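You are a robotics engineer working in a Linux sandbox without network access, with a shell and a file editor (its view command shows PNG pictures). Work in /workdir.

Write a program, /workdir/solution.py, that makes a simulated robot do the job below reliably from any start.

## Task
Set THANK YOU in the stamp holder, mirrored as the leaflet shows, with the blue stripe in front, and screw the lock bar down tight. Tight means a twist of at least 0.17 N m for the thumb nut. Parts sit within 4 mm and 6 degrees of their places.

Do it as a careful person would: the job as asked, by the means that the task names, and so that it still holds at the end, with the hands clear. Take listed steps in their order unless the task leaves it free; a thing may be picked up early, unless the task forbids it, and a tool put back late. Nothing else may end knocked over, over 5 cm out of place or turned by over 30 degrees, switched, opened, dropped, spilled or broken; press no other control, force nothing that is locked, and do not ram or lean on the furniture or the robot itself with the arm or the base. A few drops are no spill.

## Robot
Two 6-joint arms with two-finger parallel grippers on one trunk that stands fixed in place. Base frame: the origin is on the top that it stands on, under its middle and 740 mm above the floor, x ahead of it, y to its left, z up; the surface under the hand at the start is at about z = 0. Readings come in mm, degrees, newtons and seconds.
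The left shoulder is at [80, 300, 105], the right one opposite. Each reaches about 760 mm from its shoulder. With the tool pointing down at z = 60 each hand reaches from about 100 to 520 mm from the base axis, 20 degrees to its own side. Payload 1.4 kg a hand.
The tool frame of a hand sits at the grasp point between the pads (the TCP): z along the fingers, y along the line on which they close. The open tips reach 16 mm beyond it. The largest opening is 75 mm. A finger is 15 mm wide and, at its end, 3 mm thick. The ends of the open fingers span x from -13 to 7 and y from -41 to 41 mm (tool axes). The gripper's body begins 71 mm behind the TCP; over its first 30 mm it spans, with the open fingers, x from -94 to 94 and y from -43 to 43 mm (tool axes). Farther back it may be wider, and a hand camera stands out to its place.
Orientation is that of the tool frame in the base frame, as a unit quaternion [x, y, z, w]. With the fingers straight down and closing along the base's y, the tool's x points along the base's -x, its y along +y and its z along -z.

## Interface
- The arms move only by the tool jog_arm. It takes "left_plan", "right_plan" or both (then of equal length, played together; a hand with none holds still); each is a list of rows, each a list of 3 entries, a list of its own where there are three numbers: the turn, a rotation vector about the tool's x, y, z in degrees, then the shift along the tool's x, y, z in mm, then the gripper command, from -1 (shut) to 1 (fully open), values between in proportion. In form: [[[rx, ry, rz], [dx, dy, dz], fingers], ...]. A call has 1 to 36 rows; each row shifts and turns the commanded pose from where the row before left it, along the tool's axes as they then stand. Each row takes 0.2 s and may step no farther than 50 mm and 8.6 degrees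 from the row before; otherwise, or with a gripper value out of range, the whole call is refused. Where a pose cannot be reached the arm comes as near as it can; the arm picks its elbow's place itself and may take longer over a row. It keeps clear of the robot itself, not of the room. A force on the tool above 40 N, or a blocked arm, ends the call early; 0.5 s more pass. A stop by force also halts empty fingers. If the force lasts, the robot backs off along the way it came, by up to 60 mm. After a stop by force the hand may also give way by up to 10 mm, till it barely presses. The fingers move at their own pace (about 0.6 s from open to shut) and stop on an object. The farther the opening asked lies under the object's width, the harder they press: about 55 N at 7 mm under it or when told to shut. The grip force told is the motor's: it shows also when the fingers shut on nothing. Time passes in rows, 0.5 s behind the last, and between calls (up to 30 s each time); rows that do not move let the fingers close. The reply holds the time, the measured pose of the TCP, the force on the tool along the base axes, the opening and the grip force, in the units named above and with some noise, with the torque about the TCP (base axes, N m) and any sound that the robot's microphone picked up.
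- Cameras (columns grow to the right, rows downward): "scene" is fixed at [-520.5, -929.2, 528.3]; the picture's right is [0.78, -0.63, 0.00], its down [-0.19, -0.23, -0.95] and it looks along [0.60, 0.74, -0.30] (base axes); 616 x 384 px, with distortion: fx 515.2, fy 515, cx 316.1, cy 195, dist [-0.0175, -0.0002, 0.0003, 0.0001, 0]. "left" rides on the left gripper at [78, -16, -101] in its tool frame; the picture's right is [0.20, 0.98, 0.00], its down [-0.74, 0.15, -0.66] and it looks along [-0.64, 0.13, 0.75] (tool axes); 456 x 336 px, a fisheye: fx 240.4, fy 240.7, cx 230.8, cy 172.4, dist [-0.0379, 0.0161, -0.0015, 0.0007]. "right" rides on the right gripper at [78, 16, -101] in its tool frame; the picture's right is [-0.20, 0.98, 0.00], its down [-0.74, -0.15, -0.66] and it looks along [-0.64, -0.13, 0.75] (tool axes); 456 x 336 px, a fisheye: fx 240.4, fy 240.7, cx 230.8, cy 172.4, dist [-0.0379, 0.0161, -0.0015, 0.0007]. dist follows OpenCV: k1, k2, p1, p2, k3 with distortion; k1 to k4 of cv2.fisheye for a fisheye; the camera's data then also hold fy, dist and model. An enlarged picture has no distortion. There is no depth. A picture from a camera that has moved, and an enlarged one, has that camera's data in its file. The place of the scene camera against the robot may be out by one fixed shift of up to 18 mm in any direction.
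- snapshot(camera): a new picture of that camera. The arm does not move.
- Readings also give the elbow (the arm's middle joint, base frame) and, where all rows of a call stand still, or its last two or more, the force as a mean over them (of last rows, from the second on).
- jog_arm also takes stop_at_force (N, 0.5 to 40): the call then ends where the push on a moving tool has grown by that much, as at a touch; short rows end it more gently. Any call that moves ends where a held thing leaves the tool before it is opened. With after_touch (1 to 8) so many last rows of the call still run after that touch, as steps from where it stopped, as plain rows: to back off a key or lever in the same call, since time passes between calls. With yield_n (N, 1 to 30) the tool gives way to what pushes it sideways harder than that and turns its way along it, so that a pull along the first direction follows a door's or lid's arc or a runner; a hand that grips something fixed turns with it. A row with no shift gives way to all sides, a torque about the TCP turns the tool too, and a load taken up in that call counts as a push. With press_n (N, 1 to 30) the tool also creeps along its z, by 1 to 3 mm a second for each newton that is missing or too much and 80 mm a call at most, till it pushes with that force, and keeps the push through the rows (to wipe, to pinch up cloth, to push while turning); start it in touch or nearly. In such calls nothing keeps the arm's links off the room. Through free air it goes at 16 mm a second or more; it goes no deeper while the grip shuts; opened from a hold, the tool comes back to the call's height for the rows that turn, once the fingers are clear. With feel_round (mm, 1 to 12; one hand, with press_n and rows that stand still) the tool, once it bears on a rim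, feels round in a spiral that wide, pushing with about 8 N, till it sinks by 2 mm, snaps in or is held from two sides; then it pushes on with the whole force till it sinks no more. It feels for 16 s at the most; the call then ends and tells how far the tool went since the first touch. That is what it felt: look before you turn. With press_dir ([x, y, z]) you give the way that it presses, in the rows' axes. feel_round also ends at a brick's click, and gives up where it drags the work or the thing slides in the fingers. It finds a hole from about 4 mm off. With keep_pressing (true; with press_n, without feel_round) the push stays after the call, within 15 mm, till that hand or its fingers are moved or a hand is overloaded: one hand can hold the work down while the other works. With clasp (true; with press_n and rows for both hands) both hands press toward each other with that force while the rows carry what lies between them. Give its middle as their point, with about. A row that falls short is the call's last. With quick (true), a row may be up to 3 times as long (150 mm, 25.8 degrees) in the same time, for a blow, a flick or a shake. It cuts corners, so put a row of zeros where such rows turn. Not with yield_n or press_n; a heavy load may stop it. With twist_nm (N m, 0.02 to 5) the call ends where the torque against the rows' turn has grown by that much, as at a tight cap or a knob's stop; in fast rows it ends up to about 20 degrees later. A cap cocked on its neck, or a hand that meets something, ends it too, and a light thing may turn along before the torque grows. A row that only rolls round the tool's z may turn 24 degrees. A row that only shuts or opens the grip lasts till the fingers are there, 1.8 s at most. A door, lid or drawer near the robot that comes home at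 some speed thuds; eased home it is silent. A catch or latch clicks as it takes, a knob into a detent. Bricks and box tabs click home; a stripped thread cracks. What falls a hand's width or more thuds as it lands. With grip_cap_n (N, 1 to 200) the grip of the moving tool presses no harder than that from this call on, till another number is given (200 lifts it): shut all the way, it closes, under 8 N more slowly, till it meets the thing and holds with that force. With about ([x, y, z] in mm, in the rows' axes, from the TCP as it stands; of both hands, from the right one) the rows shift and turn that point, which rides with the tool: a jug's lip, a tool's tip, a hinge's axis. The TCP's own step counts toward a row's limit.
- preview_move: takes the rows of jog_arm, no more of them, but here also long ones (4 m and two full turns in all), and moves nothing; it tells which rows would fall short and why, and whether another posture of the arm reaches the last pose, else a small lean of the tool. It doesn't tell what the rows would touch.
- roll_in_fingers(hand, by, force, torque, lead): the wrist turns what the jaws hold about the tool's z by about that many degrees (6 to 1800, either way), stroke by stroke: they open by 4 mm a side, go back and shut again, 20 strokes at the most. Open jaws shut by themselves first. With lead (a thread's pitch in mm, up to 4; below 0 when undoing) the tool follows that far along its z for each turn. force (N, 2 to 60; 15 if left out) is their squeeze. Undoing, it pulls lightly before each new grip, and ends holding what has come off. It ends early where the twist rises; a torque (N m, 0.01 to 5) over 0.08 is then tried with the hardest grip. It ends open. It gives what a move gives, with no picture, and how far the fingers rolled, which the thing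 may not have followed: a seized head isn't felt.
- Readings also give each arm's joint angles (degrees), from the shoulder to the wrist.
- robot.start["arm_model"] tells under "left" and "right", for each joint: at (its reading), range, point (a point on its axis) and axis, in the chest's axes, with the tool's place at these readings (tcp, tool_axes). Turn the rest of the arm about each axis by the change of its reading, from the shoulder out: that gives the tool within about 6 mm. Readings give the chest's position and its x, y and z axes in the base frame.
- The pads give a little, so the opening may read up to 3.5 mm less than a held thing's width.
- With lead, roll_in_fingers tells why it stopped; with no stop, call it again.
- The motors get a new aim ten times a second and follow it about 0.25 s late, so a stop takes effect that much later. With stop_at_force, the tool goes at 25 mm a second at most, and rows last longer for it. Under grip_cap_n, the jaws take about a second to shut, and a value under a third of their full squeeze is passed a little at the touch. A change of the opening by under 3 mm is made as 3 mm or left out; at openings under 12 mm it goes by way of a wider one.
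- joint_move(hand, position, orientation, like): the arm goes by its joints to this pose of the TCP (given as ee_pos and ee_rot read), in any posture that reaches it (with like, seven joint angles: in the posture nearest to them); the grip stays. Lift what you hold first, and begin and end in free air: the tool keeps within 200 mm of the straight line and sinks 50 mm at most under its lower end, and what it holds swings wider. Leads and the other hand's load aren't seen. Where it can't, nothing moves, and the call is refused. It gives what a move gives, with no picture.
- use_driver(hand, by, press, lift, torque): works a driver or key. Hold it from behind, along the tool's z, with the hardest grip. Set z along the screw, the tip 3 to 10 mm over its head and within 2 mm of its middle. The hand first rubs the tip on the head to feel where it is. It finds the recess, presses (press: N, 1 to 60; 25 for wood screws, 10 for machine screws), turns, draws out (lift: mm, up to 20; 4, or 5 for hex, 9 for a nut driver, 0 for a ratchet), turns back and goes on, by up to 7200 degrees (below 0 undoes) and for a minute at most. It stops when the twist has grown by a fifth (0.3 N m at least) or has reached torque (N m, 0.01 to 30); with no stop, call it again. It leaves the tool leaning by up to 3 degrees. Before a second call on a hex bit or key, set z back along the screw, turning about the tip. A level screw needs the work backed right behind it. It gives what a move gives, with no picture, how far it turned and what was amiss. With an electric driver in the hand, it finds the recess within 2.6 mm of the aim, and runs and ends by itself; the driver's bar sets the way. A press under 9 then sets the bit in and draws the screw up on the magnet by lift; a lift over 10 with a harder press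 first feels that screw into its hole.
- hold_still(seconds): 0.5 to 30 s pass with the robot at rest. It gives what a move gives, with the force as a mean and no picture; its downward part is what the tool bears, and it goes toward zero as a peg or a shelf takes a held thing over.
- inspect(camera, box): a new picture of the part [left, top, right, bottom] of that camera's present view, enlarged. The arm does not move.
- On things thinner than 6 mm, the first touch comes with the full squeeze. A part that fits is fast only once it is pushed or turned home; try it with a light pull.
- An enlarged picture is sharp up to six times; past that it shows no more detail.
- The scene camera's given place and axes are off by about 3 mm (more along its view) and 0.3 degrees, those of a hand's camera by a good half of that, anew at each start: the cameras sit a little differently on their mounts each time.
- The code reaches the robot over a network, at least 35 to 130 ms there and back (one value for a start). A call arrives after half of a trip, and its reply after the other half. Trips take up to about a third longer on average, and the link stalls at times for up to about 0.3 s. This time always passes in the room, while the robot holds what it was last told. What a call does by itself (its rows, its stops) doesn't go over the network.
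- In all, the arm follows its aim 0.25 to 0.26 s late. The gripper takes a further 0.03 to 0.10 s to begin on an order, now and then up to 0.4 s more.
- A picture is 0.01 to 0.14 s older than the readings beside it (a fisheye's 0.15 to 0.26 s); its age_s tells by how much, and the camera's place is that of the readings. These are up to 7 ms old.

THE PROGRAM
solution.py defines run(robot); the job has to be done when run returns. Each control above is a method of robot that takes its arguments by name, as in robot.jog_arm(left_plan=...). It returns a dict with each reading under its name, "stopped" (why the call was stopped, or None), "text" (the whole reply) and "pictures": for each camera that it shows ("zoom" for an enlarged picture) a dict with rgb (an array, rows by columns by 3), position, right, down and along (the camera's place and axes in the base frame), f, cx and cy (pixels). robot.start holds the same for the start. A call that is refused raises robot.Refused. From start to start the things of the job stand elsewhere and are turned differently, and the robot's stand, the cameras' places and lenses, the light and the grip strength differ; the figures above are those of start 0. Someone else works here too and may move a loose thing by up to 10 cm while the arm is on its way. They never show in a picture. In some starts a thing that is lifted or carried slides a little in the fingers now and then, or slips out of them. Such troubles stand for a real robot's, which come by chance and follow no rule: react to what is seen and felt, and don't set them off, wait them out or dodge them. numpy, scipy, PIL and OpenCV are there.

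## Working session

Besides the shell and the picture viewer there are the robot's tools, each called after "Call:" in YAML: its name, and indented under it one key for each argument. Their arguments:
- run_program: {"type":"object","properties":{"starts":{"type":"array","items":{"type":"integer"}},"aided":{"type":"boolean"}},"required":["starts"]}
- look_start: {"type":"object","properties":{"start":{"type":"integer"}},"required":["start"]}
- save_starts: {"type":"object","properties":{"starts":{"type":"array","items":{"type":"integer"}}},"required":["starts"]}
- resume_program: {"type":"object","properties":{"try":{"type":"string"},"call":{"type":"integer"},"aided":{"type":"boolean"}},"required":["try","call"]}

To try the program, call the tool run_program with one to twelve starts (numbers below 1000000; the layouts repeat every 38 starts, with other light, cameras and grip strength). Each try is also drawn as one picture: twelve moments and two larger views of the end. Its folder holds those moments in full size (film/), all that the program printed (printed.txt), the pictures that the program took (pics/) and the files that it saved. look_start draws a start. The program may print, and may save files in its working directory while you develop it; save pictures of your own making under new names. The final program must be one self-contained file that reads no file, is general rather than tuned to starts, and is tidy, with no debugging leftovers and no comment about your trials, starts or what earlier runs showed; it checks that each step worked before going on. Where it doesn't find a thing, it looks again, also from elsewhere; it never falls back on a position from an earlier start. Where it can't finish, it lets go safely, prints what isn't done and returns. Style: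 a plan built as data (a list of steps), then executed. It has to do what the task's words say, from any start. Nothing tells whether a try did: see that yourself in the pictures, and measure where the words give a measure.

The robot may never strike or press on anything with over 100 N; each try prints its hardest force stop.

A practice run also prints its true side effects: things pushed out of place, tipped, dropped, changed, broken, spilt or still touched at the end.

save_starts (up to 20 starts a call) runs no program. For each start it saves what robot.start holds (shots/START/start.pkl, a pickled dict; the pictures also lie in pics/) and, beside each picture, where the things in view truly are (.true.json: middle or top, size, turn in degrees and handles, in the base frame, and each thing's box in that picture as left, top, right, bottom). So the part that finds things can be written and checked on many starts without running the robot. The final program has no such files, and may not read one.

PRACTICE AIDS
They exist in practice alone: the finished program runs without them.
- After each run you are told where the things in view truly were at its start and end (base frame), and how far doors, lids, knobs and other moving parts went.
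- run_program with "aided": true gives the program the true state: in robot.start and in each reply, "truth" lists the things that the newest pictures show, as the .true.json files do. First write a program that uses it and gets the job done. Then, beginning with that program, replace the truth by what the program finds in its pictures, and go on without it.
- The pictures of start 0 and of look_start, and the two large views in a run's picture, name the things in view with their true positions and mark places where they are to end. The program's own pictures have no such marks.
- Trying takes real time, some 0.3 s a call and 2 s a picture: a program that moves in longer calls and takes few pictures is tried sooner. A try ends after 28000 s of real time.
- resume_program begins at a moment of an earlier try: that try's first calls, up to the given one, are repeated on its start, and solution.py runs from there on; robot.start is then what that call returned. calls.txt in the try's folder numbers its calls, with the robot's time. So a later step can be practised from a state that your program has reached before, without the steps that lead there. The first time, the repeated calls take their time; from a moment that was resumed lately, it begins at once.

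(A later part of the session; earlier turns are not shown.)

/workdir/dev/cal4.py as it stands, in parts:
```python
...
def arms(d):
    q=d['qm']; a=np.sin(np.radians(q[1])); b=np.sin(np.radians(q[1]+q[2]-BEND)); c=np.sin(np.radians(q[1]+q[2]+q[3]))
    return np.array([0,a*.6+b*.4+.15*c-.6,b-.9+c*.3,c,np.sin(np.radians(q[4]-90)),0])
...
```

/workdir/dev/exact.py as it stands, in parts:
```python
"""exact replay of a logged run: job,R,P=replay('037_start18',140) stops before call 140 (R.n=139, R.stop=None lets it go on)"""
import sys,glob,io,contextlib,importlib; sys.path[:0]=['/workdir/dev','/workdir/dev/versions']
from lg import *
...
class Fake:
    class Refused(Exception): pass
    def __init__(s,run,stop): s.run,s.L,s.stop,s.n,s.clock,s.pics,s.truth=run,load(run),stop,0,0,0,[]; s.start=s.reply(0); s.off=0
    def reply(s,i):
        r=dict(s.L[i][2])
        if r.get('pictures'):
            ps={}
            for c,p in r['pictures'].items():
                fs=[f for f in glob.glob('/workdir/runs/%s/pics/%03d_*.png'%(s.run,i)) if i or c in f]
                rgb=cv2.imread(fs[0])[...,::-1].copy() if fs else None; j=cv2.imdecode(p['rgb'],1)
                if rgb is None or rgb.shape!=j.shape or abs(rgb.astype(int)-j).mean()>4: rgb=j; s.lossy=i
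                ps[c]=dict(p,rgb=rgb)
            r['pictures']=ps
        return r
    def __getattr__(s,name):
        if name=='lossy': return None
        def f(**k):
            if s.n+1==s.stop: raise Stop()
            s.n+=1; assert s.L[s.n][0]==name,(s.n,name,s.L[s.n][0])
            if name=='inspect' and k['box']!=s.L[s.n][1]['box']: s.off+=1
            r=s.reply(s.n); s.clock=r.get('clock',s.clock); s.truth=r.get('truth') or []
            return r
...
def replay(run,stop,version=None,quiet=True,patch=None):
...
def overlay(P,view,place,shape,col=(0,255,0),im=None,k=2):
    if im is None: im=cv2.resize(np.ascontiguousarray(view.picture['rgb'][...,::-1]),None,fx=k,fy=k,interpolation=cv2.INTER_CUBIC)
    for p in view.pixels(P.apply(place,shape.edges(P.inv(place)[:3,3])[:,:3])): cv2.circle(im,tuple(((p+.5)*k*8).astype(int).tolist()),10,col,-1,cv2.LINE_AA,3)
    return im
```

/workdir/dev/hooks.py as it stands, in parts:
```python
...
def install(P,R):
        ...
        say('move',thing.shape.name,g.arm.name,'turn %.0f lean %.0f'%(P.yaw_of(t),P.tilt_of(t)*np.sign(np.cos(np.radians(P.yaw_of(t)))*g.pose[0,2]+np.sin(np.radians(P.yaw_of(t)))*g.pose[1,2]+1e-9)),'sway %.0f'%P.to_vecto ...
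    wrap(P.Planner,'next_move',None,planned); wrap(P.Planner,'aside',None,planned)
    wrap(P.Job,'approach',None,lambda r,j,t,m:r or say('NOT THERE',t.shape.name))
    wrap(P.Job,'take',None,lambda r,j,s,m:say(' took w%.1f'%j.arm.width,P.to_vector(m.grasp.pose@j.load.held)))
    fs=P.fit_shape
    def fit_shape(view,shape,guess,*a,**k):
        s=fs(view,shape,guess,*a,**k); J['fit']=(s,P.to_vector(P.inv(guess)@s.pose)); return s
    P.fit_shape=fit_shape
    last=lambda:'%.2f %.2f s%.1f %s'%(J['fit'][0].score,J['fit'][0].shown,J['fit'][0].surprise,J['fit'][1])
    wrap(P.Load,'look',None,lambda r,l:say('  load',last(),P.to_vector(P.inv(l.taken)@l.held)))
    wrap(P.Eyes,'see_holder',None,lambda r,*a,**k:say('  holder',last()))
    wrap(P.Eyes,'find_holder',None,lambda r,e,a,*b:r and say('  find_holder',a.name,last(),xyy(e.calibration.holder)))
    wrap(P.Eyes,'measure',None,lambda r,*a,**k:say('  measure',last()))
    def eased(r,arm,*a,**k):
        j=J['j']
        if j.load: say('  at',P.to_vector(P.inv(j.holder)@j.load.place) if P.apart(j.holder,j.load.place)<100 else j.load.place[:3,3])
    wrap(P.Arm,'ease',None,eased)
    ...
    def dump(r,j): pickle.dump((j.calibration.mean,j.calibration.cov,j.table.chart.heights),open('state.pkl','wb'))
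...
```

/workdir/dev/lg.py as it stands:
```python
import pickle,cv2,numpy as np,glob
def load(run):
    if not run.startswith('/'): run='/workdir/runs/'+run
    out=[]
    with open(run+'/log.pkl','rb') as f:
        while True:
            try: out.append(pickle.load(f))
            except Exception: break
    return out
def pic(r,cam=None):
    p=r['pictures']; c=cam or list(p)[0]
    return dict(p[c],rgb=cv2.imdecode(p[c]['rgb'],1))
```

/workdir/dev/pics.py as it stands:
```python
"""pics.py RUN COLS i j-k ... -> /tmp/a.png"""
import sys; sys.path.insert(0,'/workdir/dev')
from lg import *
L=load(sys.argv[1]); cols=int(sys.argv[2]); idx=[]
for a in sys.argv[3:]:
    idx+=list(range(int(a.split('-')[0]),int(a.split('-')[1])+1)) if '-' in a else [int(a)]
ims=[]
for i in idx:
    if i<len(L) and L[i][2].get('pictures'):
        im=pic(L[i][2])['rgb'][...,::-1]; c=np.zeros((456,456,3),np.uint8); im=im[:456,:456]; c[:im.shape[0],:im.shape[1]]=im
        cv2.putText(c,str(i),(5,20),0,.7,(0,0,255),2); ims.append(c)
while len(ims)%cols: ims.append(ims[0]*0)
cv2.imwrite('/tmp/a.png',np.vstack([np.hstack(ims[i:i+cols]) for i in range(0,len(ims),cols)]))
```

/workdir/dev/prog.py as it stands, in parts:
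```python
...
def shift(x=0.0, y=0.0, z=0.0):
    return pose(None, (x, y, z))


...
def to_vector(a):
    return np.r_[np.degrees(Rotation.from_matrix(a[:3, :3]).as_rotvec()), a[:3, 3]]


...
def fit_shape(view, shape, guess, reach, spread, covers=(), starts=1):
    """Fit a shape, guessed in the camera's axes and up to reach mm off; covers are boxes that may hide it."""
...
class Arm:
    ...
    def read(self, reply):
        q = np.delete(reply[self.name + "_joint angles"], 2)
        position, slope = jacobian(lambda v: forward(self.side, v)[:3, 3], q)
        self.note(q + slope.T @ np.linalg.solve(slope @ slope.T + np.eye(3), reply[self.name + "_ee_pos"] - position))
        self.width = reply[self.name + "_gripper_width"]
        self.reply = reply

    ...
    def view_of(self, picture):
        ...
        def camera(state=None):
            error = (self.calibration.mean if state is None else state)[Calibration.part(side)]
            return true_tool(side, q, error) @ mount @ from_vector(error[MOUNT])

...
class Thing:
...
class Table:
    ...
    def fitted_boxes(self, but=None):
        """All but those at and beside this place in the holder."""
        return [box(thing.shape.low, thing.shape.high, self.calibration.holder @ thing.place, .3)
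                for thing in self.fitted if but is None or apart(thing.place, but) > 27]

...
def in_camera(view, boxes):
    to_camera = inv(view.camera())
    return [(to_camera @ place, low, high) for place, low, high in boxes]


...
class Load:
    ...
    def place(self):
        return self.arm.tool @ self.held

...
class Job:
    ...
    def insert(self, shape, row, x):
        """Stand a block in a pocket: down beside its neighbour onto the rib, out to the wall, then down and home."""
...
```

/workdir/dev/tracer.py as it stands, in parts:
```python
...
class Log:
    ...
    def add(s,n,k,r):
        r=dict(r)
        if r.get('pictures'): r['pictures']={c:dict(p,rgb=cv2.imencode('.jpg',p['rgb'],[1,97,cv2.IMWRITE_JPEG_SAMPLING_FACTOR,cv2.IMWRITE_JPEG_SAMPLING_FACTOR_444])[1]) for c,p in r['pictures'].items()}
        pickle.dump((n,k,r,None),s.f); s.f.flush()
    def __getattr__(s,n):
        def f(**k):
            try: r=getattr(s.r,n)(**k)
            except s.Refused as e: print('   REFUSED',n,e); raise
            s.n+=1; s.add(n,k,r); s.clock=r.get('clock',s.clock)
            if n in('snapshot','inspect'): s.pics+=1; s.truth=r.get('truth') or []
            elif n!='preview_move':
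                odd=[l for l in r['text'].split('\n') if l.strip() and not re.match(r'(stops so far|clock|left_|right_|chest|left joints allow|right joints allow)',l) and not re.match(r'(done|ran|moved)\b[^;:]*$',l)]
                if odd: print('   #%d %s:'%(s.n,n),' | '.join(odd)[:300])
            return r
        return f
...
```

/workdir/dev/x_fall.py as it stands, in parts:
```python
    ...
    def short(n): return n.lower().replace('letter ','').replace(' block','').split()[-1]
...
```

```bash
cd /workdir; python dev/pics.py 037_start6 3 650-659; grep -B12 "===== tighten the right" runs/037_start6/out.txt | cut -c1-160
```

```text
 635 1038  took w23.8 [-0.1  0.   0.   0.2 -0.  -0.8]
 637 1040   load 0.76 0.81 s0.0 [-0.3  1.1  0.   0.6 -0.1  1.6] [-0.   0.1 -0.  -0.3  0.1  0.6]
 643 1051   load 0.77 0.81 s0.0 [-0.1  1.1  0.   0.7 -0.1  0.8] [-0.   0.2 -0.  -0.2  0.1  0.7]
 644 1051   holder 0.50 0.28 s1.4 [-1.  -0.5  0.1  1.3 -1.3  1. ]
 645 1051   part Stud 0.77 1.00 s0.4 [-0.1 -0.   0.   1.3 -0.2  2.2] True TRUE nut[70 0 42 y45 t0] nut[-79 1 76 y118 t1]
 646 1058   at [ -0.   -0.3   0.  -70.   -0.6  44.1]
 647 1062   at [  0.1   0.3   0.1 -69.5  -0.8  40.5]
 648 1068   at [  0.2   0.1   0.  -69.7   1.2  34.3]
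 648 1068   rubbed tcp z 56.3 TRUE nut[70 0 42 y45 t0] nut[-79 1 76 y118 t1]
 649 1070   at [  0.1   0.    0.  -69.9   0.4  34.2]
 650 1070   load 0.78 0.81 s0.0 [-0.3  0.6 -0.   1.1 -0.2  1.2] [ 0.   0.3 -0.  -0.1  0.1  1. ]
 653 1074   part Nut 0.74 1.00 s0.4 [-0.   0.   0.   0.3 -0.6  0.1] True TRUE nut[70 0 42 y45 t0] nut[-70 -0 42 y118 t0]
 653 1074 ===== tighten the right nut
```

View /tmp/a.png

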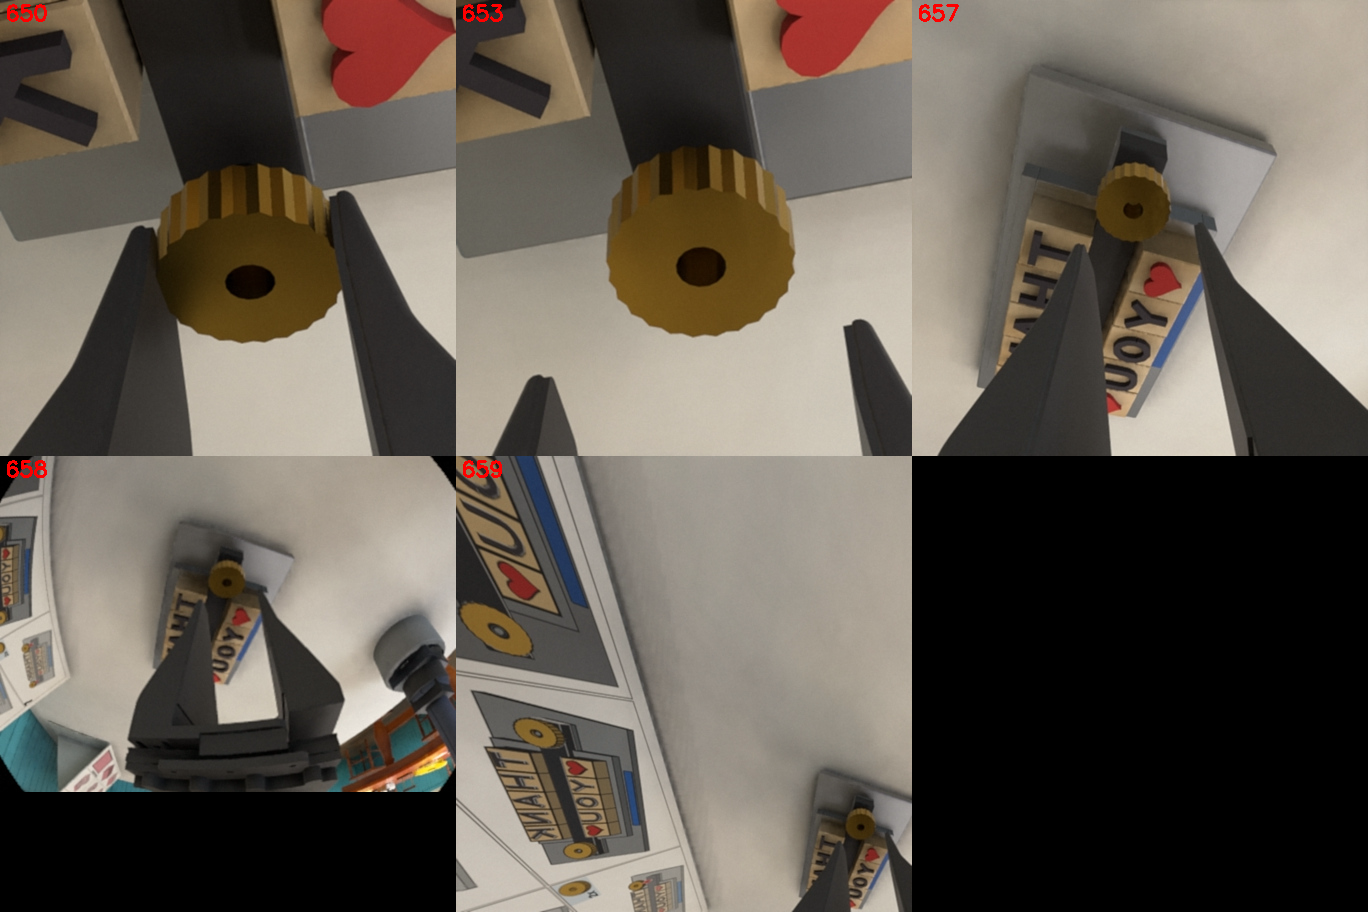

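```bash
cd /workdir; python - <<'E'
import sys; sys.path.insert(0,'/workdir/dev')
from exact import *
def patch(P,R):
    fs=P.fit_shape
    def fit(view,shape,guess,*a,**k):
        s=fs(view,shape,guess,*a,**k)
        if R.n>640 and shape is P.HOLDER:
            print(R.n,'%.2f %.2f'%(s.score,s.shown),P.to_vector(P.inv(guess)@s.pose),file=sys.stderr)
            if R.n==657: cv2.imwrite('/tmp/a.png',overlay(P,view,s.pose,shape))
        return s
    P.fit_shape=fit
j,R,P=replay('037_start6',666,patch=patch)
print(R.off,R.lossy)
E
grep -h "  holder 0" runs/03[67]_*/out.txt | awk '{print substr($4,1,4)}' | sort | uniq -c | awk '{printf "%s:%s ",$2,$1}'
```

```text
0.38:1 0.40:3 0.42:3 0.44:3 0.45:3 0.46:7 0.47:15 0.48:12 0.49:21 0.50:19 0.51:27 0.52:35 0.53:44 0.54:42 0.55:41 0.56:39 0.57:58 0.58:58 0.59:64 0.60:38 0.61:21 0.62:21 0.63:30 0.64:13 0.65:11 0.66:19 0.67:10 0.68:9 0.69:2 0.70:3 0.71:5 0.72:3 Traceback (most recent call last):
  File "<stdin>", line 12, in <module>
  File "/workdir/dev/exact.py", line 35, in replay
    with contextlib.suppress(Stop), contextlib.redirect_stdout(io.StringIO() if quiet else sys.stdout): P.run(R)
                                                                                                        ~~~~~^^^
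  File "/workdir/dev/versions/v037.py", line 2265, in run
    if stuck and skill is not Job.finish or not carry_out(job, title, skill, *arguments):
                                                ~~~~~~~~~^^^^^^^^^^^^^^^^^^^^^^^^^^^^^^^
  File "/workdir/dev/versions/v037.py", line 2250, in carry_out
    skill(job, *arguments)
    ~~~~~^^^^^^^^^^^^^^^^^
  File "/workdir/dev/versions/v037.py", line 2044, in set_block
    self.insert(BLOCKS[name], row, x)
    ~~~~~~~~~~~^^^^^^^^^^^^^^^^^^^^^^
  File "/workdir/dev/versions/v037.py", line 2019, in insert
    self.fetch(shape, [shift(x, middle, FLOOR)], shift(high - x, -2.5 * row, 43), away)
    ~~~~~~~~~~^^^^^^^^^^^^^^^^^^^^^^^^^^^^^^^^^^^^^^^^^^^^^^^^^^^^^^^^^^^^^^^^^^^^^^^^^
  File "/workdir/dev/versions/v037.py", line 1917, in fetch
    if self.pick_up(thing, move):
       ~~~~~~~~~~~~^^^^^^^^^^^^^
  File "/workdir/dev/versions/v037.py", line 1869, in pick_up
    if not self.approach(thing, move):
           ~~~~~~~~~~~~~^^^^^^^^^^^^^
  File "/workdir/dev/versions/v037.py", line 1822, in approach
    self.travel(arm, arm.joints_near(shift(z=CLEAR - 5) @ tool), tool)
    ~~~~~~~~~~~^^^^^^^^^^^^^^^^^^^^^^^^^^^^^^^^^^^^^^^^^^^^^^^^^^^^^^^
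  File "/workdir/dev/versions/v037.py", line 1736, in travel
    return arm.follow(route)
           ~~~~~~~~~~^^^^^^^
  File "/workdir/dev/versions/v037.py", line 1026, in follow
    self.tauten()
    ~~~~~~~~~~~^^
  File "/workdir/dev/versions/v037.py", line 1047, in tauten
    self.send([self.resting(self.q)])
    ~~~~~~~~~^^^^^^^^^^^^^^^^^^^^^^^^
  File "/workdir/dev/versions/v037.py", line 1014, in send
    self.jog(rows[k:k + CALL_ROWS], **options)
    ~~~~~~~~^^^^^^^^^^^^^^^^^^^^^^^^^^^^^^^^^^
  File "/workdir/dev/versions/v037.py", line 990, in jog
    self.read(self.robot.jog_arm(**self.plan(rows), **options))
              ~~~~~~~~~~~~~~~~~~^^^^^^^^^^^^^^^^^^^^^^^^^^^^^^
  File "/workdir/dev/exact.py", line 24, in f
    s.n+=1; assert s.L[s.n][0]==name,(s.n,name,s.L[s.n][0])
                   ^^^^^^^^^^^^^^^^^
AssertionError: (173, 'jog_arm', 'inspect')
```

```bash
cd /workdir; grep -n -v "^ *[0-9]* *[0-9]*   \|^ *[0-9]* *[0-9]*  [a-z]" runs/037_start26/out.txt | sed -n '25,90p' | cut -c1-170
```

```text
183: 488  785 ===== put the lock bar on
184: 488  785 move bar left turn 0 lean 10 sway 0 (383 -19 -92) -> (277 42 -93) effort 0.1 last
198: 513  828 ===== press the lock bar down
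203:press the lock bar down: it does not go down
204: 557 1036 RECOVER
209:press the lock bar down: it does not go down
210: 605 1249 RECOVER
215:press the lock bar down: it does not go down
216: 654 1462 RECOVER
221:press the lock bar down: it does not go down
222: 706 1680 RECOVER
227:press the lock bar down: it does not go down
228: 756 1894 RECOVER
233:press the lock bar down: it does not go down
234: 804 2106 RECOVER
235: 808 2112 ===== put the right nut on
236: 808 2112 move nut left turn 0 lean 0 sway 0 (322 174 0) -> (273 -28 -93) effort 0.0 last
255: 844 2196 ===== put the left nut on
256: 844 2196 move nut right turn 180 lean 10 sway 0 (404 -189 90) -> (280 112 -93) effort 0.2 last
261:put the left nut on: stopped in row 7 (right hand): the held thing left the tool; the commanded pose is now the measured one
262: 860 2229 RECOVER
263: 865 2236 SEARCH nut [ 403.6 -190.2]
270: 991 2388 holder (276 43 -93) L(203 -246 -97)1.4 nut(263 -62 -0)0.5 E(269 -243 -87)2.5 V(269 268 -89)0.6 pics 284
271: 991 2388 move nut left turn 0 lean 0 sway 0 (263 -62 -90) -> (280 113 -93) effort 0.0 last
272: 995 2396 NOT THERE nut
273: 995 2396 SEARCH nut [263.3 -61.7]
281:1129 2580 holder (276 43 -93) V(269 269 -89)0.7 E(269 -243 -87)0.6 L(204 -242 -97)1.3 pics 364
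282:put the left nut on: it is nowhere to be seen
283:1129 2580 RECOVER
287:1225 2703 holder (276 43 -93) nut(263 -66 -0)0.5 E(269 -244 -87)1.9 L(203 -244 -97)0.7 pics 437
288:1225 2703 move nut right turn 180 lean 10 sway 0 (263 -66 -90) -> (280 112 -118) effort 0.3 last
289:1230 2713 NOT THERE nut
290:1230 2713 SEARCH nut [263.  -66.2]
298:1370 2887 holder (275 38 -93) V(270 268 -90)0.7 L(204 -245 -98)0.7 E(269 -243 -87)1.3 pics 525
299:put the left nut on: it is nowhere to be seen
300:1370 2887 RECOVER
307:1469 3010 holder (276 41 -93) L(203 -245 -97)1.4 nut(262 -61 0)0.5 E(269 -243 -87)2.5 pics 599
308:1469 3010 move nut right turn 180 lean 20 sway 0 (262 -61 -90) -> (279 111 -93) effort 1.0 last
309:1475 3022 NOT THERE nut
310:1475 3022 SEARCH nut [262.4 -61.4]
315:1607 3197 holder (275 42 -93) V(269 268 -89)0.7 L(203 -243 -97)0.7 E(269 -243 -87)1.2 pics 679
316:put the left nut on: it is nowhere to be seen
317:1607 3197 RECOVER
324:1710 3326 holder (275 42 -93) nut(264 -66 -0)0.5 V(269 268 -90)0.7 fallen block(367 -370 180)0.4 E(270 -242 -87)1.9 L(204 -242 -97)0.7 pics 754
325:1710 3326 move nut left turn 0 lean 10 sway 0 (264 -66 -90) -> (279 112 -93) effort 0.8 last
326:1714 3335 NOT THERE nut
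327:1714 3335 SEARCH nut [263.5 -65.5]
332:1853 3524 holder (275 42 -93) V(270 267 -90)0.7 fallen block(364 -378 -90)0.5 E(270 -242 -87)1.9 L(205 -242 -97)1.3 pics 837
333:put the left nut on: it is nowhere to be seen
334:1853 3524 RECOVER
340:1949 3646 holder (275 42 -93) L(202 -246 -97)1.4 nut(263 -60 0)0.5 E(269 -243 -87)2.5 V(270 268 -89)0.6 pics 907
341:1949 3646 move nut right turn 180 lean 30 sway 0 (263 -60 -90) -> (279 112 -93) effort 2.6 last
342:1953 3655 NOT THERE nut
343:1953 3655 SEARCH nut [263.2 -60. ]
350:2087 3830 holder (275 42 -93) V(269 269 -89)0.7 L(204 -243 -97)0.7 E(270 -243 -87)0.6 pics 986
351:put the left nut on: it is nowhere to be seen
352:2087 3830 RECOVER
353:2087 3830 ===== take the hands away
354:2087 3830 RECOVER
355:Not done: press the lock bar down; put the left nut on; tighten the right nut; tighten the left nut
356:END clock 3830 calls 2087 pics 986 cpu 592 mem 270
```

```bash
cd /workdir; python - <<'E'
s=open('dev/exact.py').read()
s=s.replace("""            s.n+=1; assert""","""            short=lambda n,k:n=='jog_arm' and len(k.get('left_plan') or k.get('right_plan'))==1
            if short(name,k) and not short(*s.L[s.n+1][:2]): return s.last
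            if short(*s.L[s.n+1][:2]) and not short(name,k): s.n+=1
            s.n+=1; assert""").replace("s.n+1==s.stop","s.stop and s.n+1>=s.stop").replace("            return r\n        return f","            if name in('jog_arm','joint_move'): s.last=r\n            return r\n        return f")
open('dev/exact.py','w').write(s)
E
for r in runs/03[3-7]_*; do echo -n "$r: "; grep -A3 "===== press" $r/out.txt | grep -v ===== | cut -c11-60 | tr '\n' ' ' ; grep -B1 -A6 "lock bar on" $r/out.txt | grep "move bar" | tail -1 | cut -c20-50; echo; done | grep tcp; python dev/pics.py 037_start9 3 527-536 774-780
```

```text
runs/033_start22:   rubbed tcp z 46.7 TRUE bar[-0 -1 40 y180 t1] move nut left turn 180 lean 0 (98 -84 30) -> (323  left turn 0 lean 10 (476 61 -88
runs/033_start28:   rubbed tcp z 57.5 TRUE bar[-1 -0 41 y180 t1] lock bar down: it does not go down RECOVER left turn 0 lean 10 (384 227 30
runs/033_start3:   rubbed tcp z 46.3 TRUE bar[1 -0 42 y180 t1] move nut left turn 0 lean 0 (162 183 30) -> (306 3 left turn 0 lean 40 (472 194 -7
runs/033_start30:   rubbed tcp z 45.6 TRUE bar[1 -1 41 y0 t0] move nut right turn 180 lean 10 (420 -184 90) -> ( right turn 180 lean 20 (410 -22
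runs/036_start3:   rubbed tcp z 47.0 TRUE bar[0 0 42 y180 t0] move nut left turn 0 lean 0 sway 0 (165 180 30) -> left turn 0 lean 40 sway -14 (4
runs/036_start34:   rubbed tcp z 47.4 TRUE bar[-1 0 42 y0 t0] move nut right turn 180 lean 0 sway 0 (141 116 0)  left turn 0 lean 20 sway 0 (303
runs/037_start19:   rubbed tcp z 45.0 TRUE bar[-1 -0 43 y180 t1] move nut right turn 180 lean 0 sway 0 (295 -151 12 right turn 180 lean 0 sway 0 (3
runs/037_start23:   rubbed tcp z 45.9 TRUE bar[0 -0 40 y0 t1] move nut right turn 0 lean 0 sway 0 (324 -239 -0)  right turn 180 lean 10 sway 0 (
runs/037_start26:   rubbed tcp z 57.9 TRUE bar[1 -0 41 y0 t0]   rubbed tcp z 58.2 TRUE bar[1 -0 41 y0 t0]   rubbed tcp z 58.0 TRUE bar[1 -0 41 y0 t0] left turn 0 lean 10 sway 0 (383
runs/037_start31:   rubbed tcp z 45.8 TRUE bar[-1 -0 42 y0 t1] move nut left turn 0 lean 10 sway 0 (290 -60 30) - right turn 0 lean 40 sway 0 (47
runs/037_start6:   rubbed tcp z 46.2 TRUE bar[0 -1 41 y0 t1] move nut left turn 0 lean -10 sway 0 (21 -77 -30)  left turn 0 lean 0 sway 0 (370 
runs/037_start9:   rubbed tcp z 51.0 TRUE bar[1 1 42 y0 t1]   rubbed tcp z 51.3 TRUE bar[1 1 42 y0 t1]   rubbed tcp z 51.2 TRUE bar[1 1 42 y0 t1] left turn 0 lean 10 sway 0 (393
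```

```bash
cd /workdir; python - <<'E'
import sys; sys.path.insert(0,'/workdir/dev')
from lg import *
for run,a,b in(('037_start9',525,800),('037_start26',500,840)):
    L=load(run); last=None
    for i in range(a,b):
        for t in L[i][2].get('truth') or []:
            if 'bar' in t['name'] and (t['centre'],t['tilt'])!=last: print(i,L[i][0],t['centre'],t['yaw'],t['tilt']); last=t['centre'],t['tilt']
    s='left'
    for i in range(a+8,a+30):
        r=L[i][2]
        if s+'_ee_pos' in r: print('   ',i,L[i][0],r[s+'_ee_pos'],r[s+'_force'],r[s+'_gripper_width'])
E
```

```text
525 preview_move [390.0, 30.0, 69.0] 57.0 1
526 jog_arm [264.0, 19.0, 65.0] -96.0 1
529 jog_arm [263.0, 19.0, 49.0] -97.0 1
530 jog_arm [264.0, 19.0, 52.0] -97.0 1
531 jog_arm [263.0, 18.0, 52.0] -97.0 0
532 jog_arm [265.0, 18.0, 48.0] -97.0 1
533 jog_arm [264.0, 18.0, 44.0] -97.0 1
534 jog_arm [265.0, 18.0, 42.0] -97.0 1
536 jog_arm [265.0, 18.0, 28.0] -97.0 7
540 jog_arm [265.0, 18.0, 28.0] -97.0 6
    533 jog_arm [257.5, 6.2, 67.0] [0.1, 2.7, -0.8] 16.3
    534 jog_arm [258.7, 6.7, 64.9] [-1.2, 0.6, 0.5] 16.3
    536 jog_arm [258.0, 6.6, 67.0] [0.2, 0.1, -0.4] 21.4
    537 jog_arm [258.0, 7.6, 81.8] [0.8, 0.7, -1.6] 21.4
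    538 jog_arm [257.9, 7.5, 81.8] [0.4, -0.1, -1.0] 0.0
    539 jog_arm [256.0, -1.7, 78.8] [-0.8, 0.2, -0.5] 0.0
    540 jog_arm [255.4, 1.2, 56.2] [0.5, 0.1, 6.1] 0.0
    541 jog_arm [255.3, 1.0, 56.3] [0.2, 1.0, 5.2] 0.0
    542 jog_arm [255.8, 1.7, 56.3] [-0.7, -0.1, 5.8] 0.0
    543 jog_arm [255.3, 0.6, 56.2] [0.5, 1.9, 5.3] 0.0
    544 jog_arm [257.4, 2.9, 56.5] [-0.9, 2.1, 5.6] 0.0
    545 jog_arm [255.1, 0.4, 56.2] [-0.1, 1.9, 6.6] 0.0
    546 jog_arm [257.0, 0.0, 74.8] [-0.4, 2.5, -0.8] 0.0
    547 jog_arm [253.1, -47.4, 86.0] [-1.2, 1.6, -0.6] 0.0
    548 jog_arm [250.0, -48.5, 57.8] [0.3, 1.7, 4.9] 0.0
    549 jog_arm [249.6, -49.0, 57.9] [0.5, 0.1, 5.1] 0.0
    550 jog_arm [249.6, -48.5, 58.2] [-1.1, 1.7, 3.0] 0.0
    551 jog_arm [249.8, -48.7, 57.9] [0.8, -0.2, 5.8] 0.0
    552 jog_arm [251.7, -47.0, 58.1] [-0.5, 1.2, 3.8] 0.0
    553 jog_arm [249.6, -49.2, 57.7] [0.9, 3.0, 4.6] 0.0
    554 jog_arm [250.2, -51.2, 77.2] [1.3, -1.3, -0.7] 0.0
500 inspect [386.0, -18.0, 71.0] -91.0 0
503 jog_arm [279.0, 38.0, 65.0] -93.0 0
507 jog_arm [281.0, 40.0, 51.0] -93.0 0
508 jog_arm [281.0, 40.0, 48.0] -93.0 1
509 jog_arm [281.0, 41.0, 41.0] -93.0 0
510 jog_arm [281.0, 40.0, 41.0] -93.0 0
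512 jog_arm [281.0, 40.0, 36.0] -93.0 0
516 jog_arm [282.0, 40.0, 36.0] -93.0 0
519 jog_arm [282.0, 40.0, 36.0] -93.0 2
520 jog_arm [282.0, 40.0, 36.0] -93.0 0
521 jog_arm [282.0, 40.0, 36.0] -93.0 2
522 jog_arm [282.0, 40.0, 36.0] -93.0 1
524 jog_arm [282.0, 40.0, 36.0] -93.0 0
629 jog_arm [283.0, 40.0, 36.0] -93.0 0
836 jog_arm [283.0, 40.0, 36.0] -93.0 1
837 jog_arm [283.0, 40.0, 36.0] -93.0 0
838 jog_arm [282.0, 40.0, 36.0] -93.0 1
839 jog_arm [282.0, 40.0, 24.0] -93.0 0
    508 jog_arm [274.9, 41.2, 67.2] [1.2, -0.9, 2.8] 16.5
    509 jog_arm [274.6, 42.0, 60.4] [0.4, 1.6, -1.7] 16.5
    510 jog_arm [275.1, 41.6, 60.2] [0.1, -0.3, -0.1] 16.5
    512 jog_arm [274.9, 41.6, 61.6] [-0.4, 1.0, 0.7] 21.5
    513 jog_arm [273.5, 44.1, 77.7] [-0.8, 0.5, -1.0] 21.5
    514 jog_arm [273.4, 43.9, 77.8] [0.7, -0.7, -0.5] 0.0
    515 jog_arm [274.0, 40.1, 76.5] [-0.8, 2.2, -0.9] 0.0
    516 jog_arm [274.4, 36.5, 58.8] [-0.9, 0.9, 10.1] 0.0
    517 jog_arm [274.9, 36.7, 58.8] [0.3, -0.5, 8.8] 0.0
    518 jog_arm [274.3, 36.3, 58.9] [-0.3, 2.7, 7.8] 0.0
    519 jog_arm [276.5, 37.4, 58.7] [-0.8, -0.3, 7.8] 0.0
    520 jog_arm [274.6, 35.8, 58.8] [-0.4, 1.6, 9.3] 0.0
    521 jog_arm [276.8, 37.4, 58.8] [-1.3, 0.6, 7.7] 0.0
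    522 jog_arm [275.1, 36.1, 58.7] [-1.3, 3.0, 7.9] 0.0
    523 jog_arm [274.8, 35.7, 58.7] [-1.6, 2.3, 7.8] 0.0
    524 jog_arm [275.6, 37.7, 69.2] [-1.3, 0.7, -0.9] 0.0
    525 jog_arm [271.1, -11.9, 74.5] [0.8, 0.9, 0.1] 0.0
    526 jog_arm [272.1, -11.4, 74.3] [-0.6, 1.1, -0.7] 0.0
    527 jog_arm [272.2, -11.3, 59.6] [-0.2, 0.2, 7.4] 0.0
    528 jog_arm [273.4, -10.6, 59.5] [-0.5, 1.8, 6.5] 0.0
    529 jog_arm [272.4, -11.5, 59.3] [-0.7, 1.7, 6.3] 0.0
```

View /tmp/a.png

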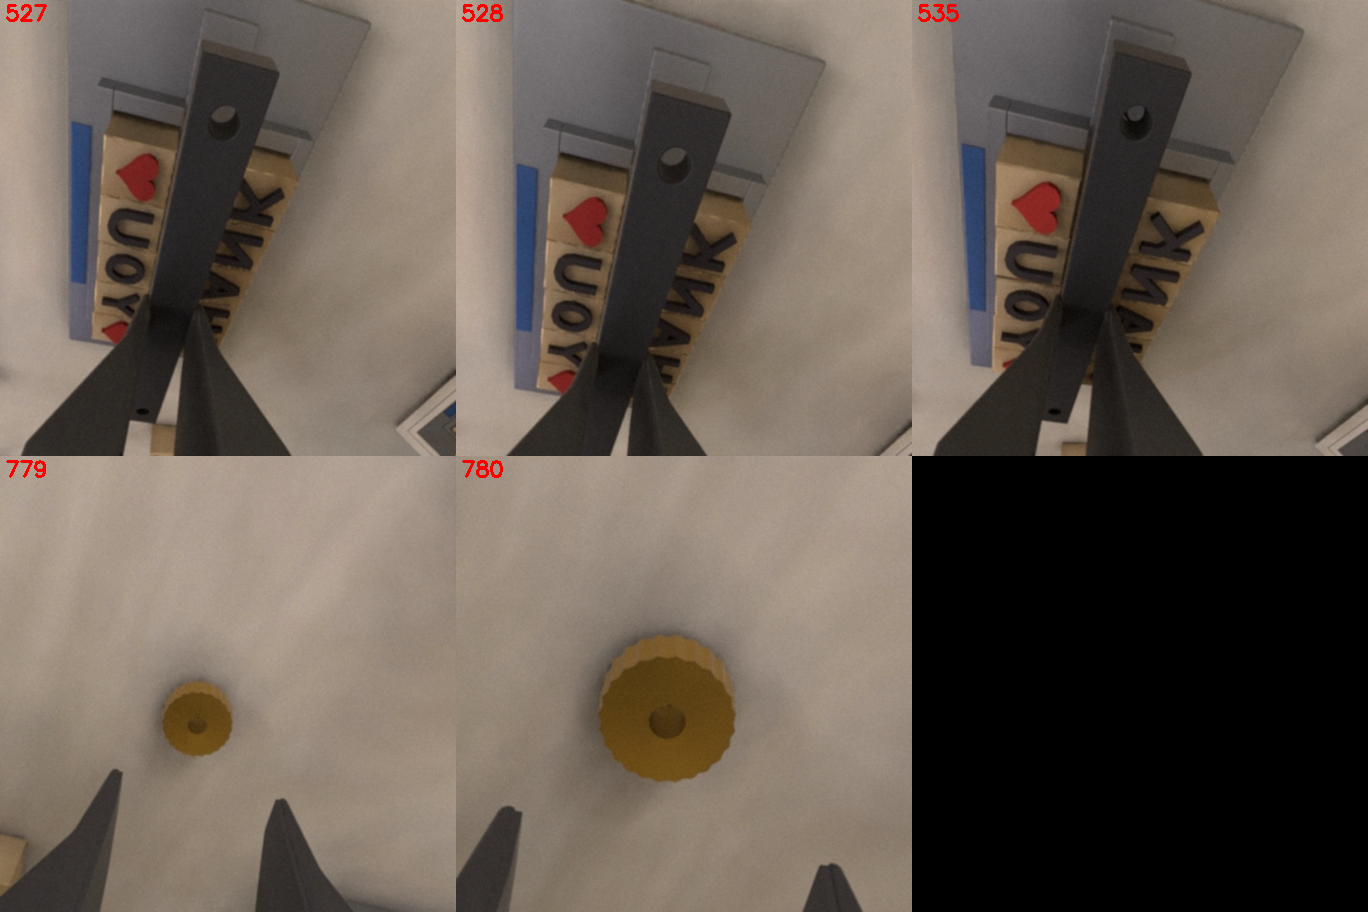

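```bash
cd /workdir; python - <<'E'
import cv2,glob,numpy as np
def crop(run,n,x,y,h=50,k=5):
    im=cv2.imread(glob.glob('runs/%s/pics/%03d_*.png'%(run,n))[0]); y=min(max(y,h),456-h); x=min(max(x,h),456-h)
    return cv2.resize(im[y-h:y+h,x-h:x+h],None,fx=k,fy=k,interpolation=cv2.INTER_CUBIC)
a=[crop('037_start18',136,160,160),crop('037_start18',140,350,240),crop('037_start18',136,338,325)]
cv2.imwrite('/tmp/a.png',np.hstack(a))
E
python dev/pics.py 037_start26 3 828-843 && cp /tmp/a.png /tmp/b.png; python - <<'E'
import cv2,glob,numpy as np
def crop(run,n,x,y,h=50,k=5):
    im=cv2.imread(glob.glob('/workdir/runs/%s/pics/%03d_*.png'%(run,n))[0]); y=min(max(y,h),456-h); x=min(max(x,h),456-h)
    return cv2.resize(im[y-h:y+h,x-h:x+h],None,fx=k,fy=k,interpolation=cv2.INTER_CUBIC)
a=np.hstack([crop('037_start18',136,160,160),crop('037_start18',140,350,240),crop('037_start18',136,338,325)])
b=cv2.imread('/tmp/b.png'); b=cv2.resize(b,(1500,int(b.shape[0]*1500/b.shape[1])))
cv2.imwrite('/tmp/a.png',np.vstack([a,b[:1000]]))
E
```

```text
Traceback (most recent call last):
  File "<stdin>", line 5, in <module>
  File "<stdin>", line 3, in crop
IndexError: list index out of range
Traceback (most recent call last):
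  File "<stdin>", line 5, in <module>
  File "<stdin>", line 3, in crop
IndexError: list index out of range
```

View /tmp/a.png

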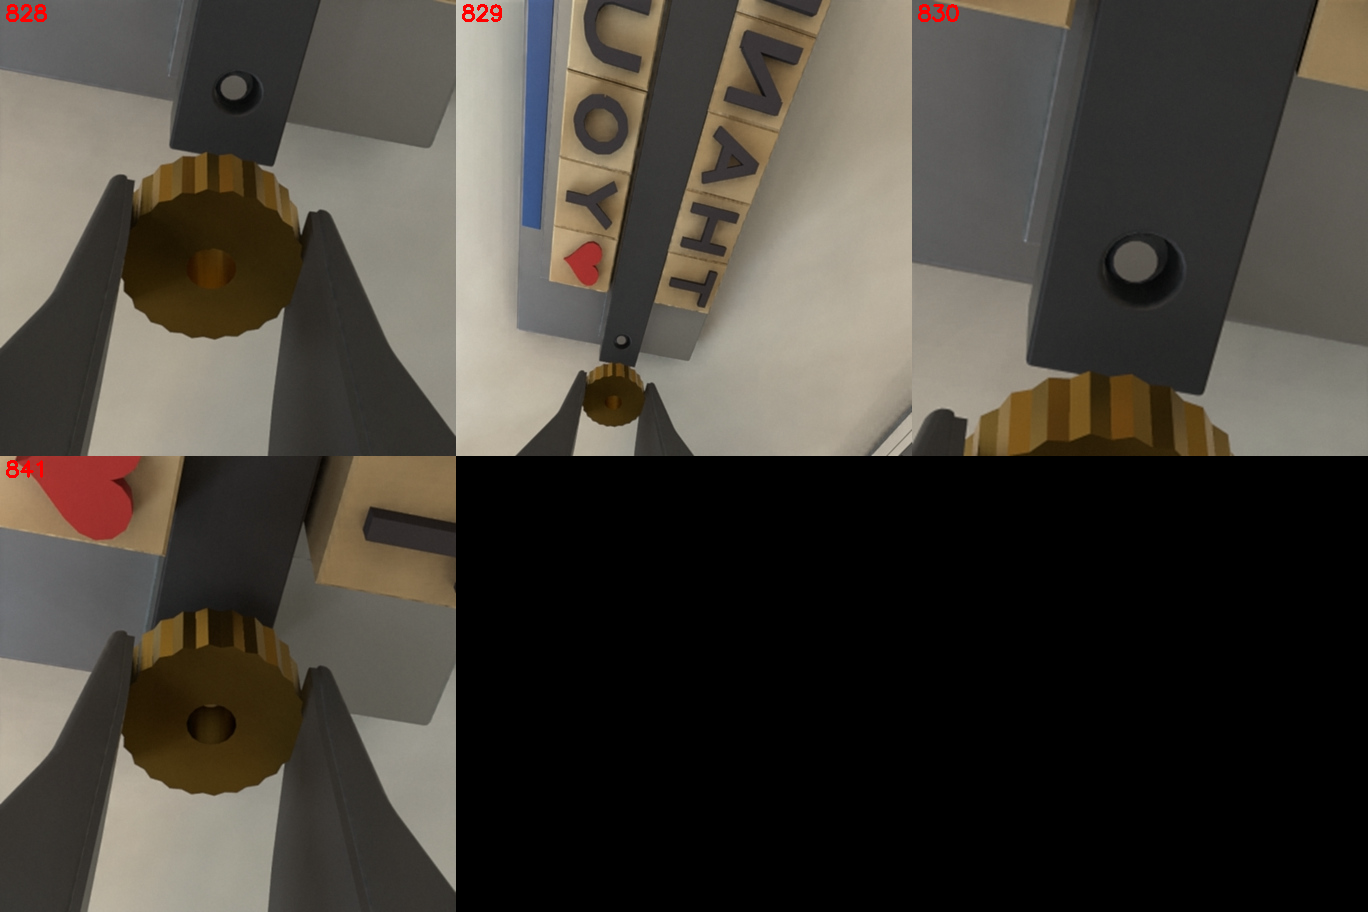

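```bash
cd /workdir; python - <<'E'
s=open('dev/exact.py').read()
s=s.replace("s.start=s.reply(0); s.off=0","s.files=dict(zip([i for i,l in enumerate(s.L) if i and l[2].get('pictures')],sorted([f for f in glob.glob('/workdir/runs/%s/pics/*.png'%run) if '/000_' not in f],key=lambda f:int(f.split('/')[-1].split('_')[0])))); s.start=s.reply(0); s.off=0")
s=s.replace("fs=[f for f in glob.glob('/workdir/runs/%s/pics/%03d_*.png'%(s.run,i)) if i or c in f]","fs=[s.files[i]] if i in s.files else glob.glob('/workdir/runs/%s/pics/000_%s.png'%(s.run,c))")
open('dev/exact.py','w').write(s)
E
python - <<'E'
import sys; sys.path.insert(0,'/workdir/dev')
from exact import *
R=Fake('037_start18',None)
def crop(n,x,y,h=45,k=5):
    im=list(R.reply(n)['pictures'].values())[0]['rgb'][...,::-1]
    return cv2.resize(np.ascontiguousarray(im[y-h:y+h,x-h:x+h]),None,fx=k,fy=k,interpolation=cv2.INTER_CUBIC)
cv2.imwrite('/tmp/b.png',np.hstack([crop(136,160,160),crop(140,350,240),crop(136,338,325)])); print(R.lossy)
def patch(P,R):
    fs=P.fit_shape
    def fit(view,shape,guess,*a,**k):
        s=fs(view,shape,guess,*a,**k)
        if R.n>640 and shape is P.HOLDER:
            print(R.n,'%.2f %.2f'%(s.score,s.shown),P.to_vector(P.inv(guess)@s.pose),file=sys.stderr)
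            if R.n==657: cv2.imwrite('/tmp/a.png',overlay(P,view,s.pose,shape))
        return s
    P.fit_shape=fit
j,R,P=replay('037_start6',666,patch=patch)
print(R.off,R.lossy)
a=cv2.imread('/tmp/a.png'); b=cv2.imread('/tmp/b.png'); c=np.zeros((450+700,1350,3),np.uint8); c[:450]=b; c[450:,:912]=a[100:800]; cv2.imwrite('/tmp/a.png',c)
E
```

```text
NoneTraceback (most recent call last):
  File "<stdin>", line 17, in <module>
  File "/workdir/dev/exact.py", line 39, in replay
    with contextlib.suppress(Stop), contextlib.redirect_stdout(io.StringIO() if quiet else sys.stdout): P.run(R)
                                                                                                        ~~~~~^^^
  File "/workdir/dev/versions/v037.py", line 2265, in run
    if stuck and skill is not Job.finish or not carry_out(job, title, skill, *arguments):
                                                ~~~~~~~~~^^^^^^^^^^^^^^^^^^^^^^^^^^^^^^^
  File "/workdir/dev/versions/v037.py", line 2256, in carry_out
    job.recover()
    ~~~~~~~~~~~^^
  File "/workdir/dev/versions/v037.py", line 2201, in recover
    arm.read(self.robot.hold_still(seconds=.5))
             ~~~~~~~~~~~~~~~~~~~~~^^^^^^^^^^^^
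  File "/workdir/dev/exact.py", line 27, in f
    s.n+=1; assert s.L[s.n][0]==name,(s.n,name,s.L[s.n][0])
                   ^^^^^^^^^^^^^^^^^
AssertionError: (209, 'hold_still', 'inspect')
```

View /tmp/a.png

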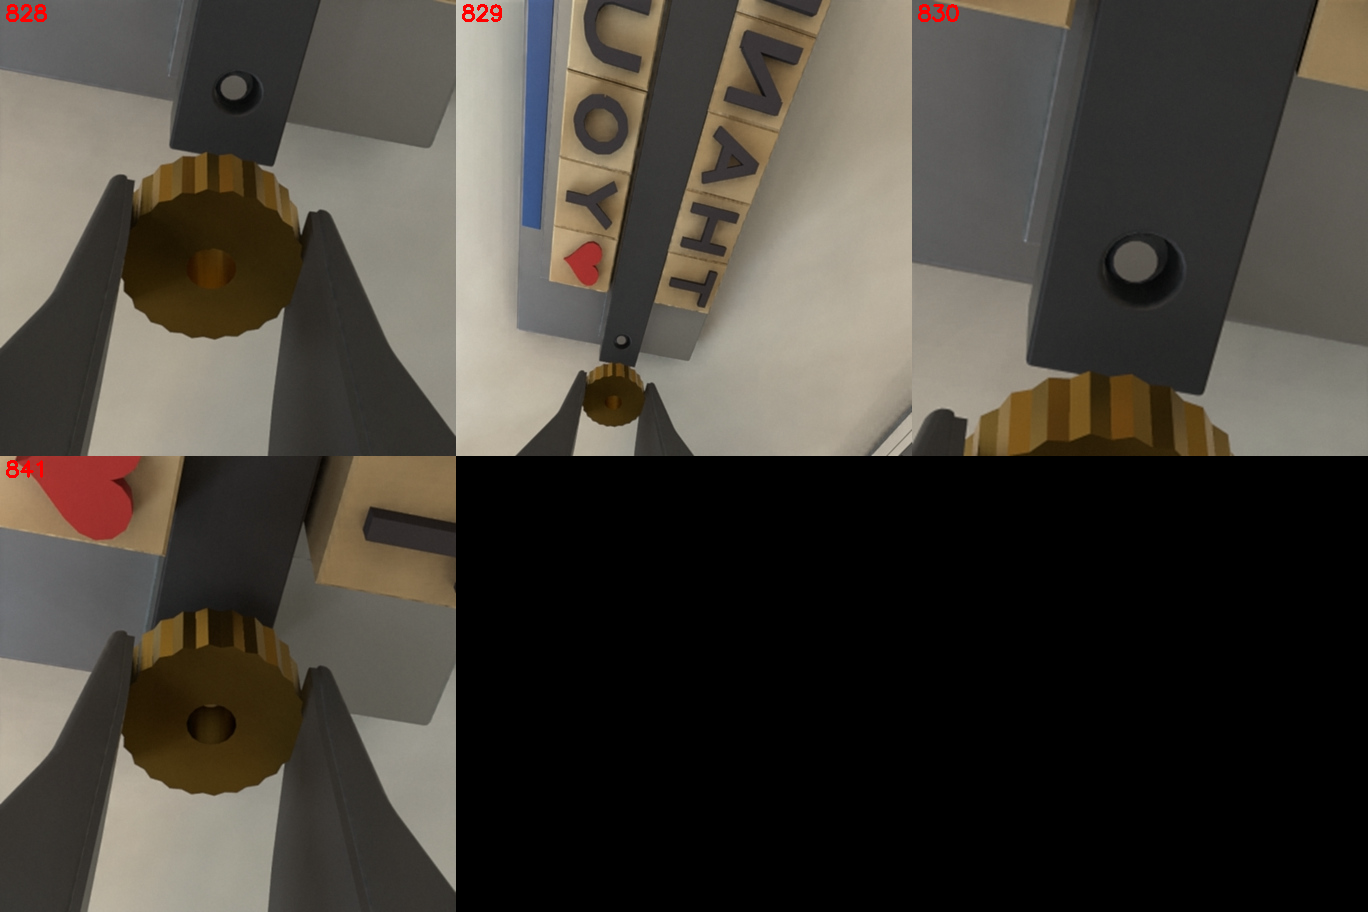

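```bash
cd /workdir; python - <<'E'
s=open('dev/tracer.py').read()
s=s.replace("pickle.dump((n,k,r,None),s.f)","pickle.dump((n,k,r,s.state() if r.get('pictures') and s.n else None),s.f)")
s=s.replace("    def __getattr__(s,n):","""    def state(s):
        j=s.J['j']; th=lambda ts:[(t.shape.name,t.place.copy()) for t in ts]
        return dict(mean=j.calibration.mean.copy(),cov=j.calibration.cov.astype(np.float32),fitted=th(j.table.fitted),loose=th(j.table.loose),
                    aim={a.name:a.aim for a in j.arms},load=j.load and (j.load.shape.name,j.load.local.copy()))
    def __getattr__(s,n):""")
open('dev/tracer.py','w').write(s)
s=open('dev/exact.py').read()
s+='''
def at(run,i,P=None):
    """job and view for picture i, from the state logged with it (or state.pkl)"""
    P=P or importlib.import_module('prog'); R=Fake(run,None); j=P.Job(R); st=R.L[i][3]; cam=R.L[i][1]['camera']; arm=j.arms[cam=='right']; j.arm=arm
    shapes=dict(P.BLOCKS,bar=P.BAR,nut=P.NUT); shapes['fallen block']=P.FALLEN[0]
    if st:
        j.calibration.mean,j.calibration.cov=st['mean'].copy(),st['cov'].astype(float); arm.aim=st['aim'][cam]
        j.table.fitted=[P.Thing(shapes[n],p) for n,p in st['fitted']]; j.table.loose=[P.Thing(shapes[n],p) for n,p in st['loose'] if n in shapes]
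    else: j.calibration.mean,j.calibration.cov,_=pickle.load(open('/workdir/runs/%s/state.pkl'%run,'rb'))
    k=max(k for k in range(i) if cam+'_gripper_width' in R.L[k][2]); moved=j.calibration.moved; j.calibration.moved=lambda *a:None
    arm.read(R.L[k][2]); v=arm.view_of(list(R.reply(i)['pictures'].values())[0]); j.calibration.moved=moved; R.n=i-1
    j.eyes.has_holder=True
    return j,arm,v,R,P
'''
open('dev/exact.py','w').write(s)
E
python - <<'E'
import sys; sys.path.insert(0,'/workdir/dev')
from exact import *
j,arm,v,R,P=at('037_start6',657)
for n,row,x in [('T',1,41),('H',1,21),('A',1,1),('N',1,-19),('K',1,-39),('Y',-1,21),('O',-1,1),('U',-1,-19),('heart',-1,41),('heart',-1,-39)]: j.table.fitted.append(P.Thing(P.BLOCKS[n],P.shift(x,row*21.5,12)))
j.table.fitted+=[P.Thing(P.BAR,P.shift(z=17.85)),P.Thing(P.NUT,P.shift(70,0,36)),P.Thing(P.NUT,P.shift(-70,0,36))]
g=P.inv(v.camera())@j.holder
for reach,starts in((5,2),(5,4),(10,4)):
    s=P.fit_shape(v,P.HOLDER,g,reach,(1,1,1,6,6,6),P.in_camera(v,j.table.fitted_boxes()),starts=starts); print('%.2f %.2f'%(s.score,s.shown),P.to_vector(P.inv(g)@s.pose))
a=overlay(P,v,s.pose,P.HOLDER); b=cv2.imread('/tmp/b.png'); c=np.zeros((450+700,1350,3),np.uint8); c[:450]=b; c[450:,:912]=a[100:800]; cv2.imwrite('/tmp/a.png',c)
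E
```

```text
Traceback (most recent call last):
  File "<stdin>", line 3, in <module>
  File "/workdir/dev/exact.py", line 54, in at
    else: j.calibration.mean,j.calibration.cov,_=pickle.load(open('/workdir/runs/%s/state.pkl'%run,'rb'))
                                                             ~~~~^^^^^^^^^^^^^^^^^^^^^^^^^^^^^^^^^^^^^^^
FileNotFoundError: [Errno 2] No such file or directory: '/workdir/runs/037_start6/state.pkl'
```

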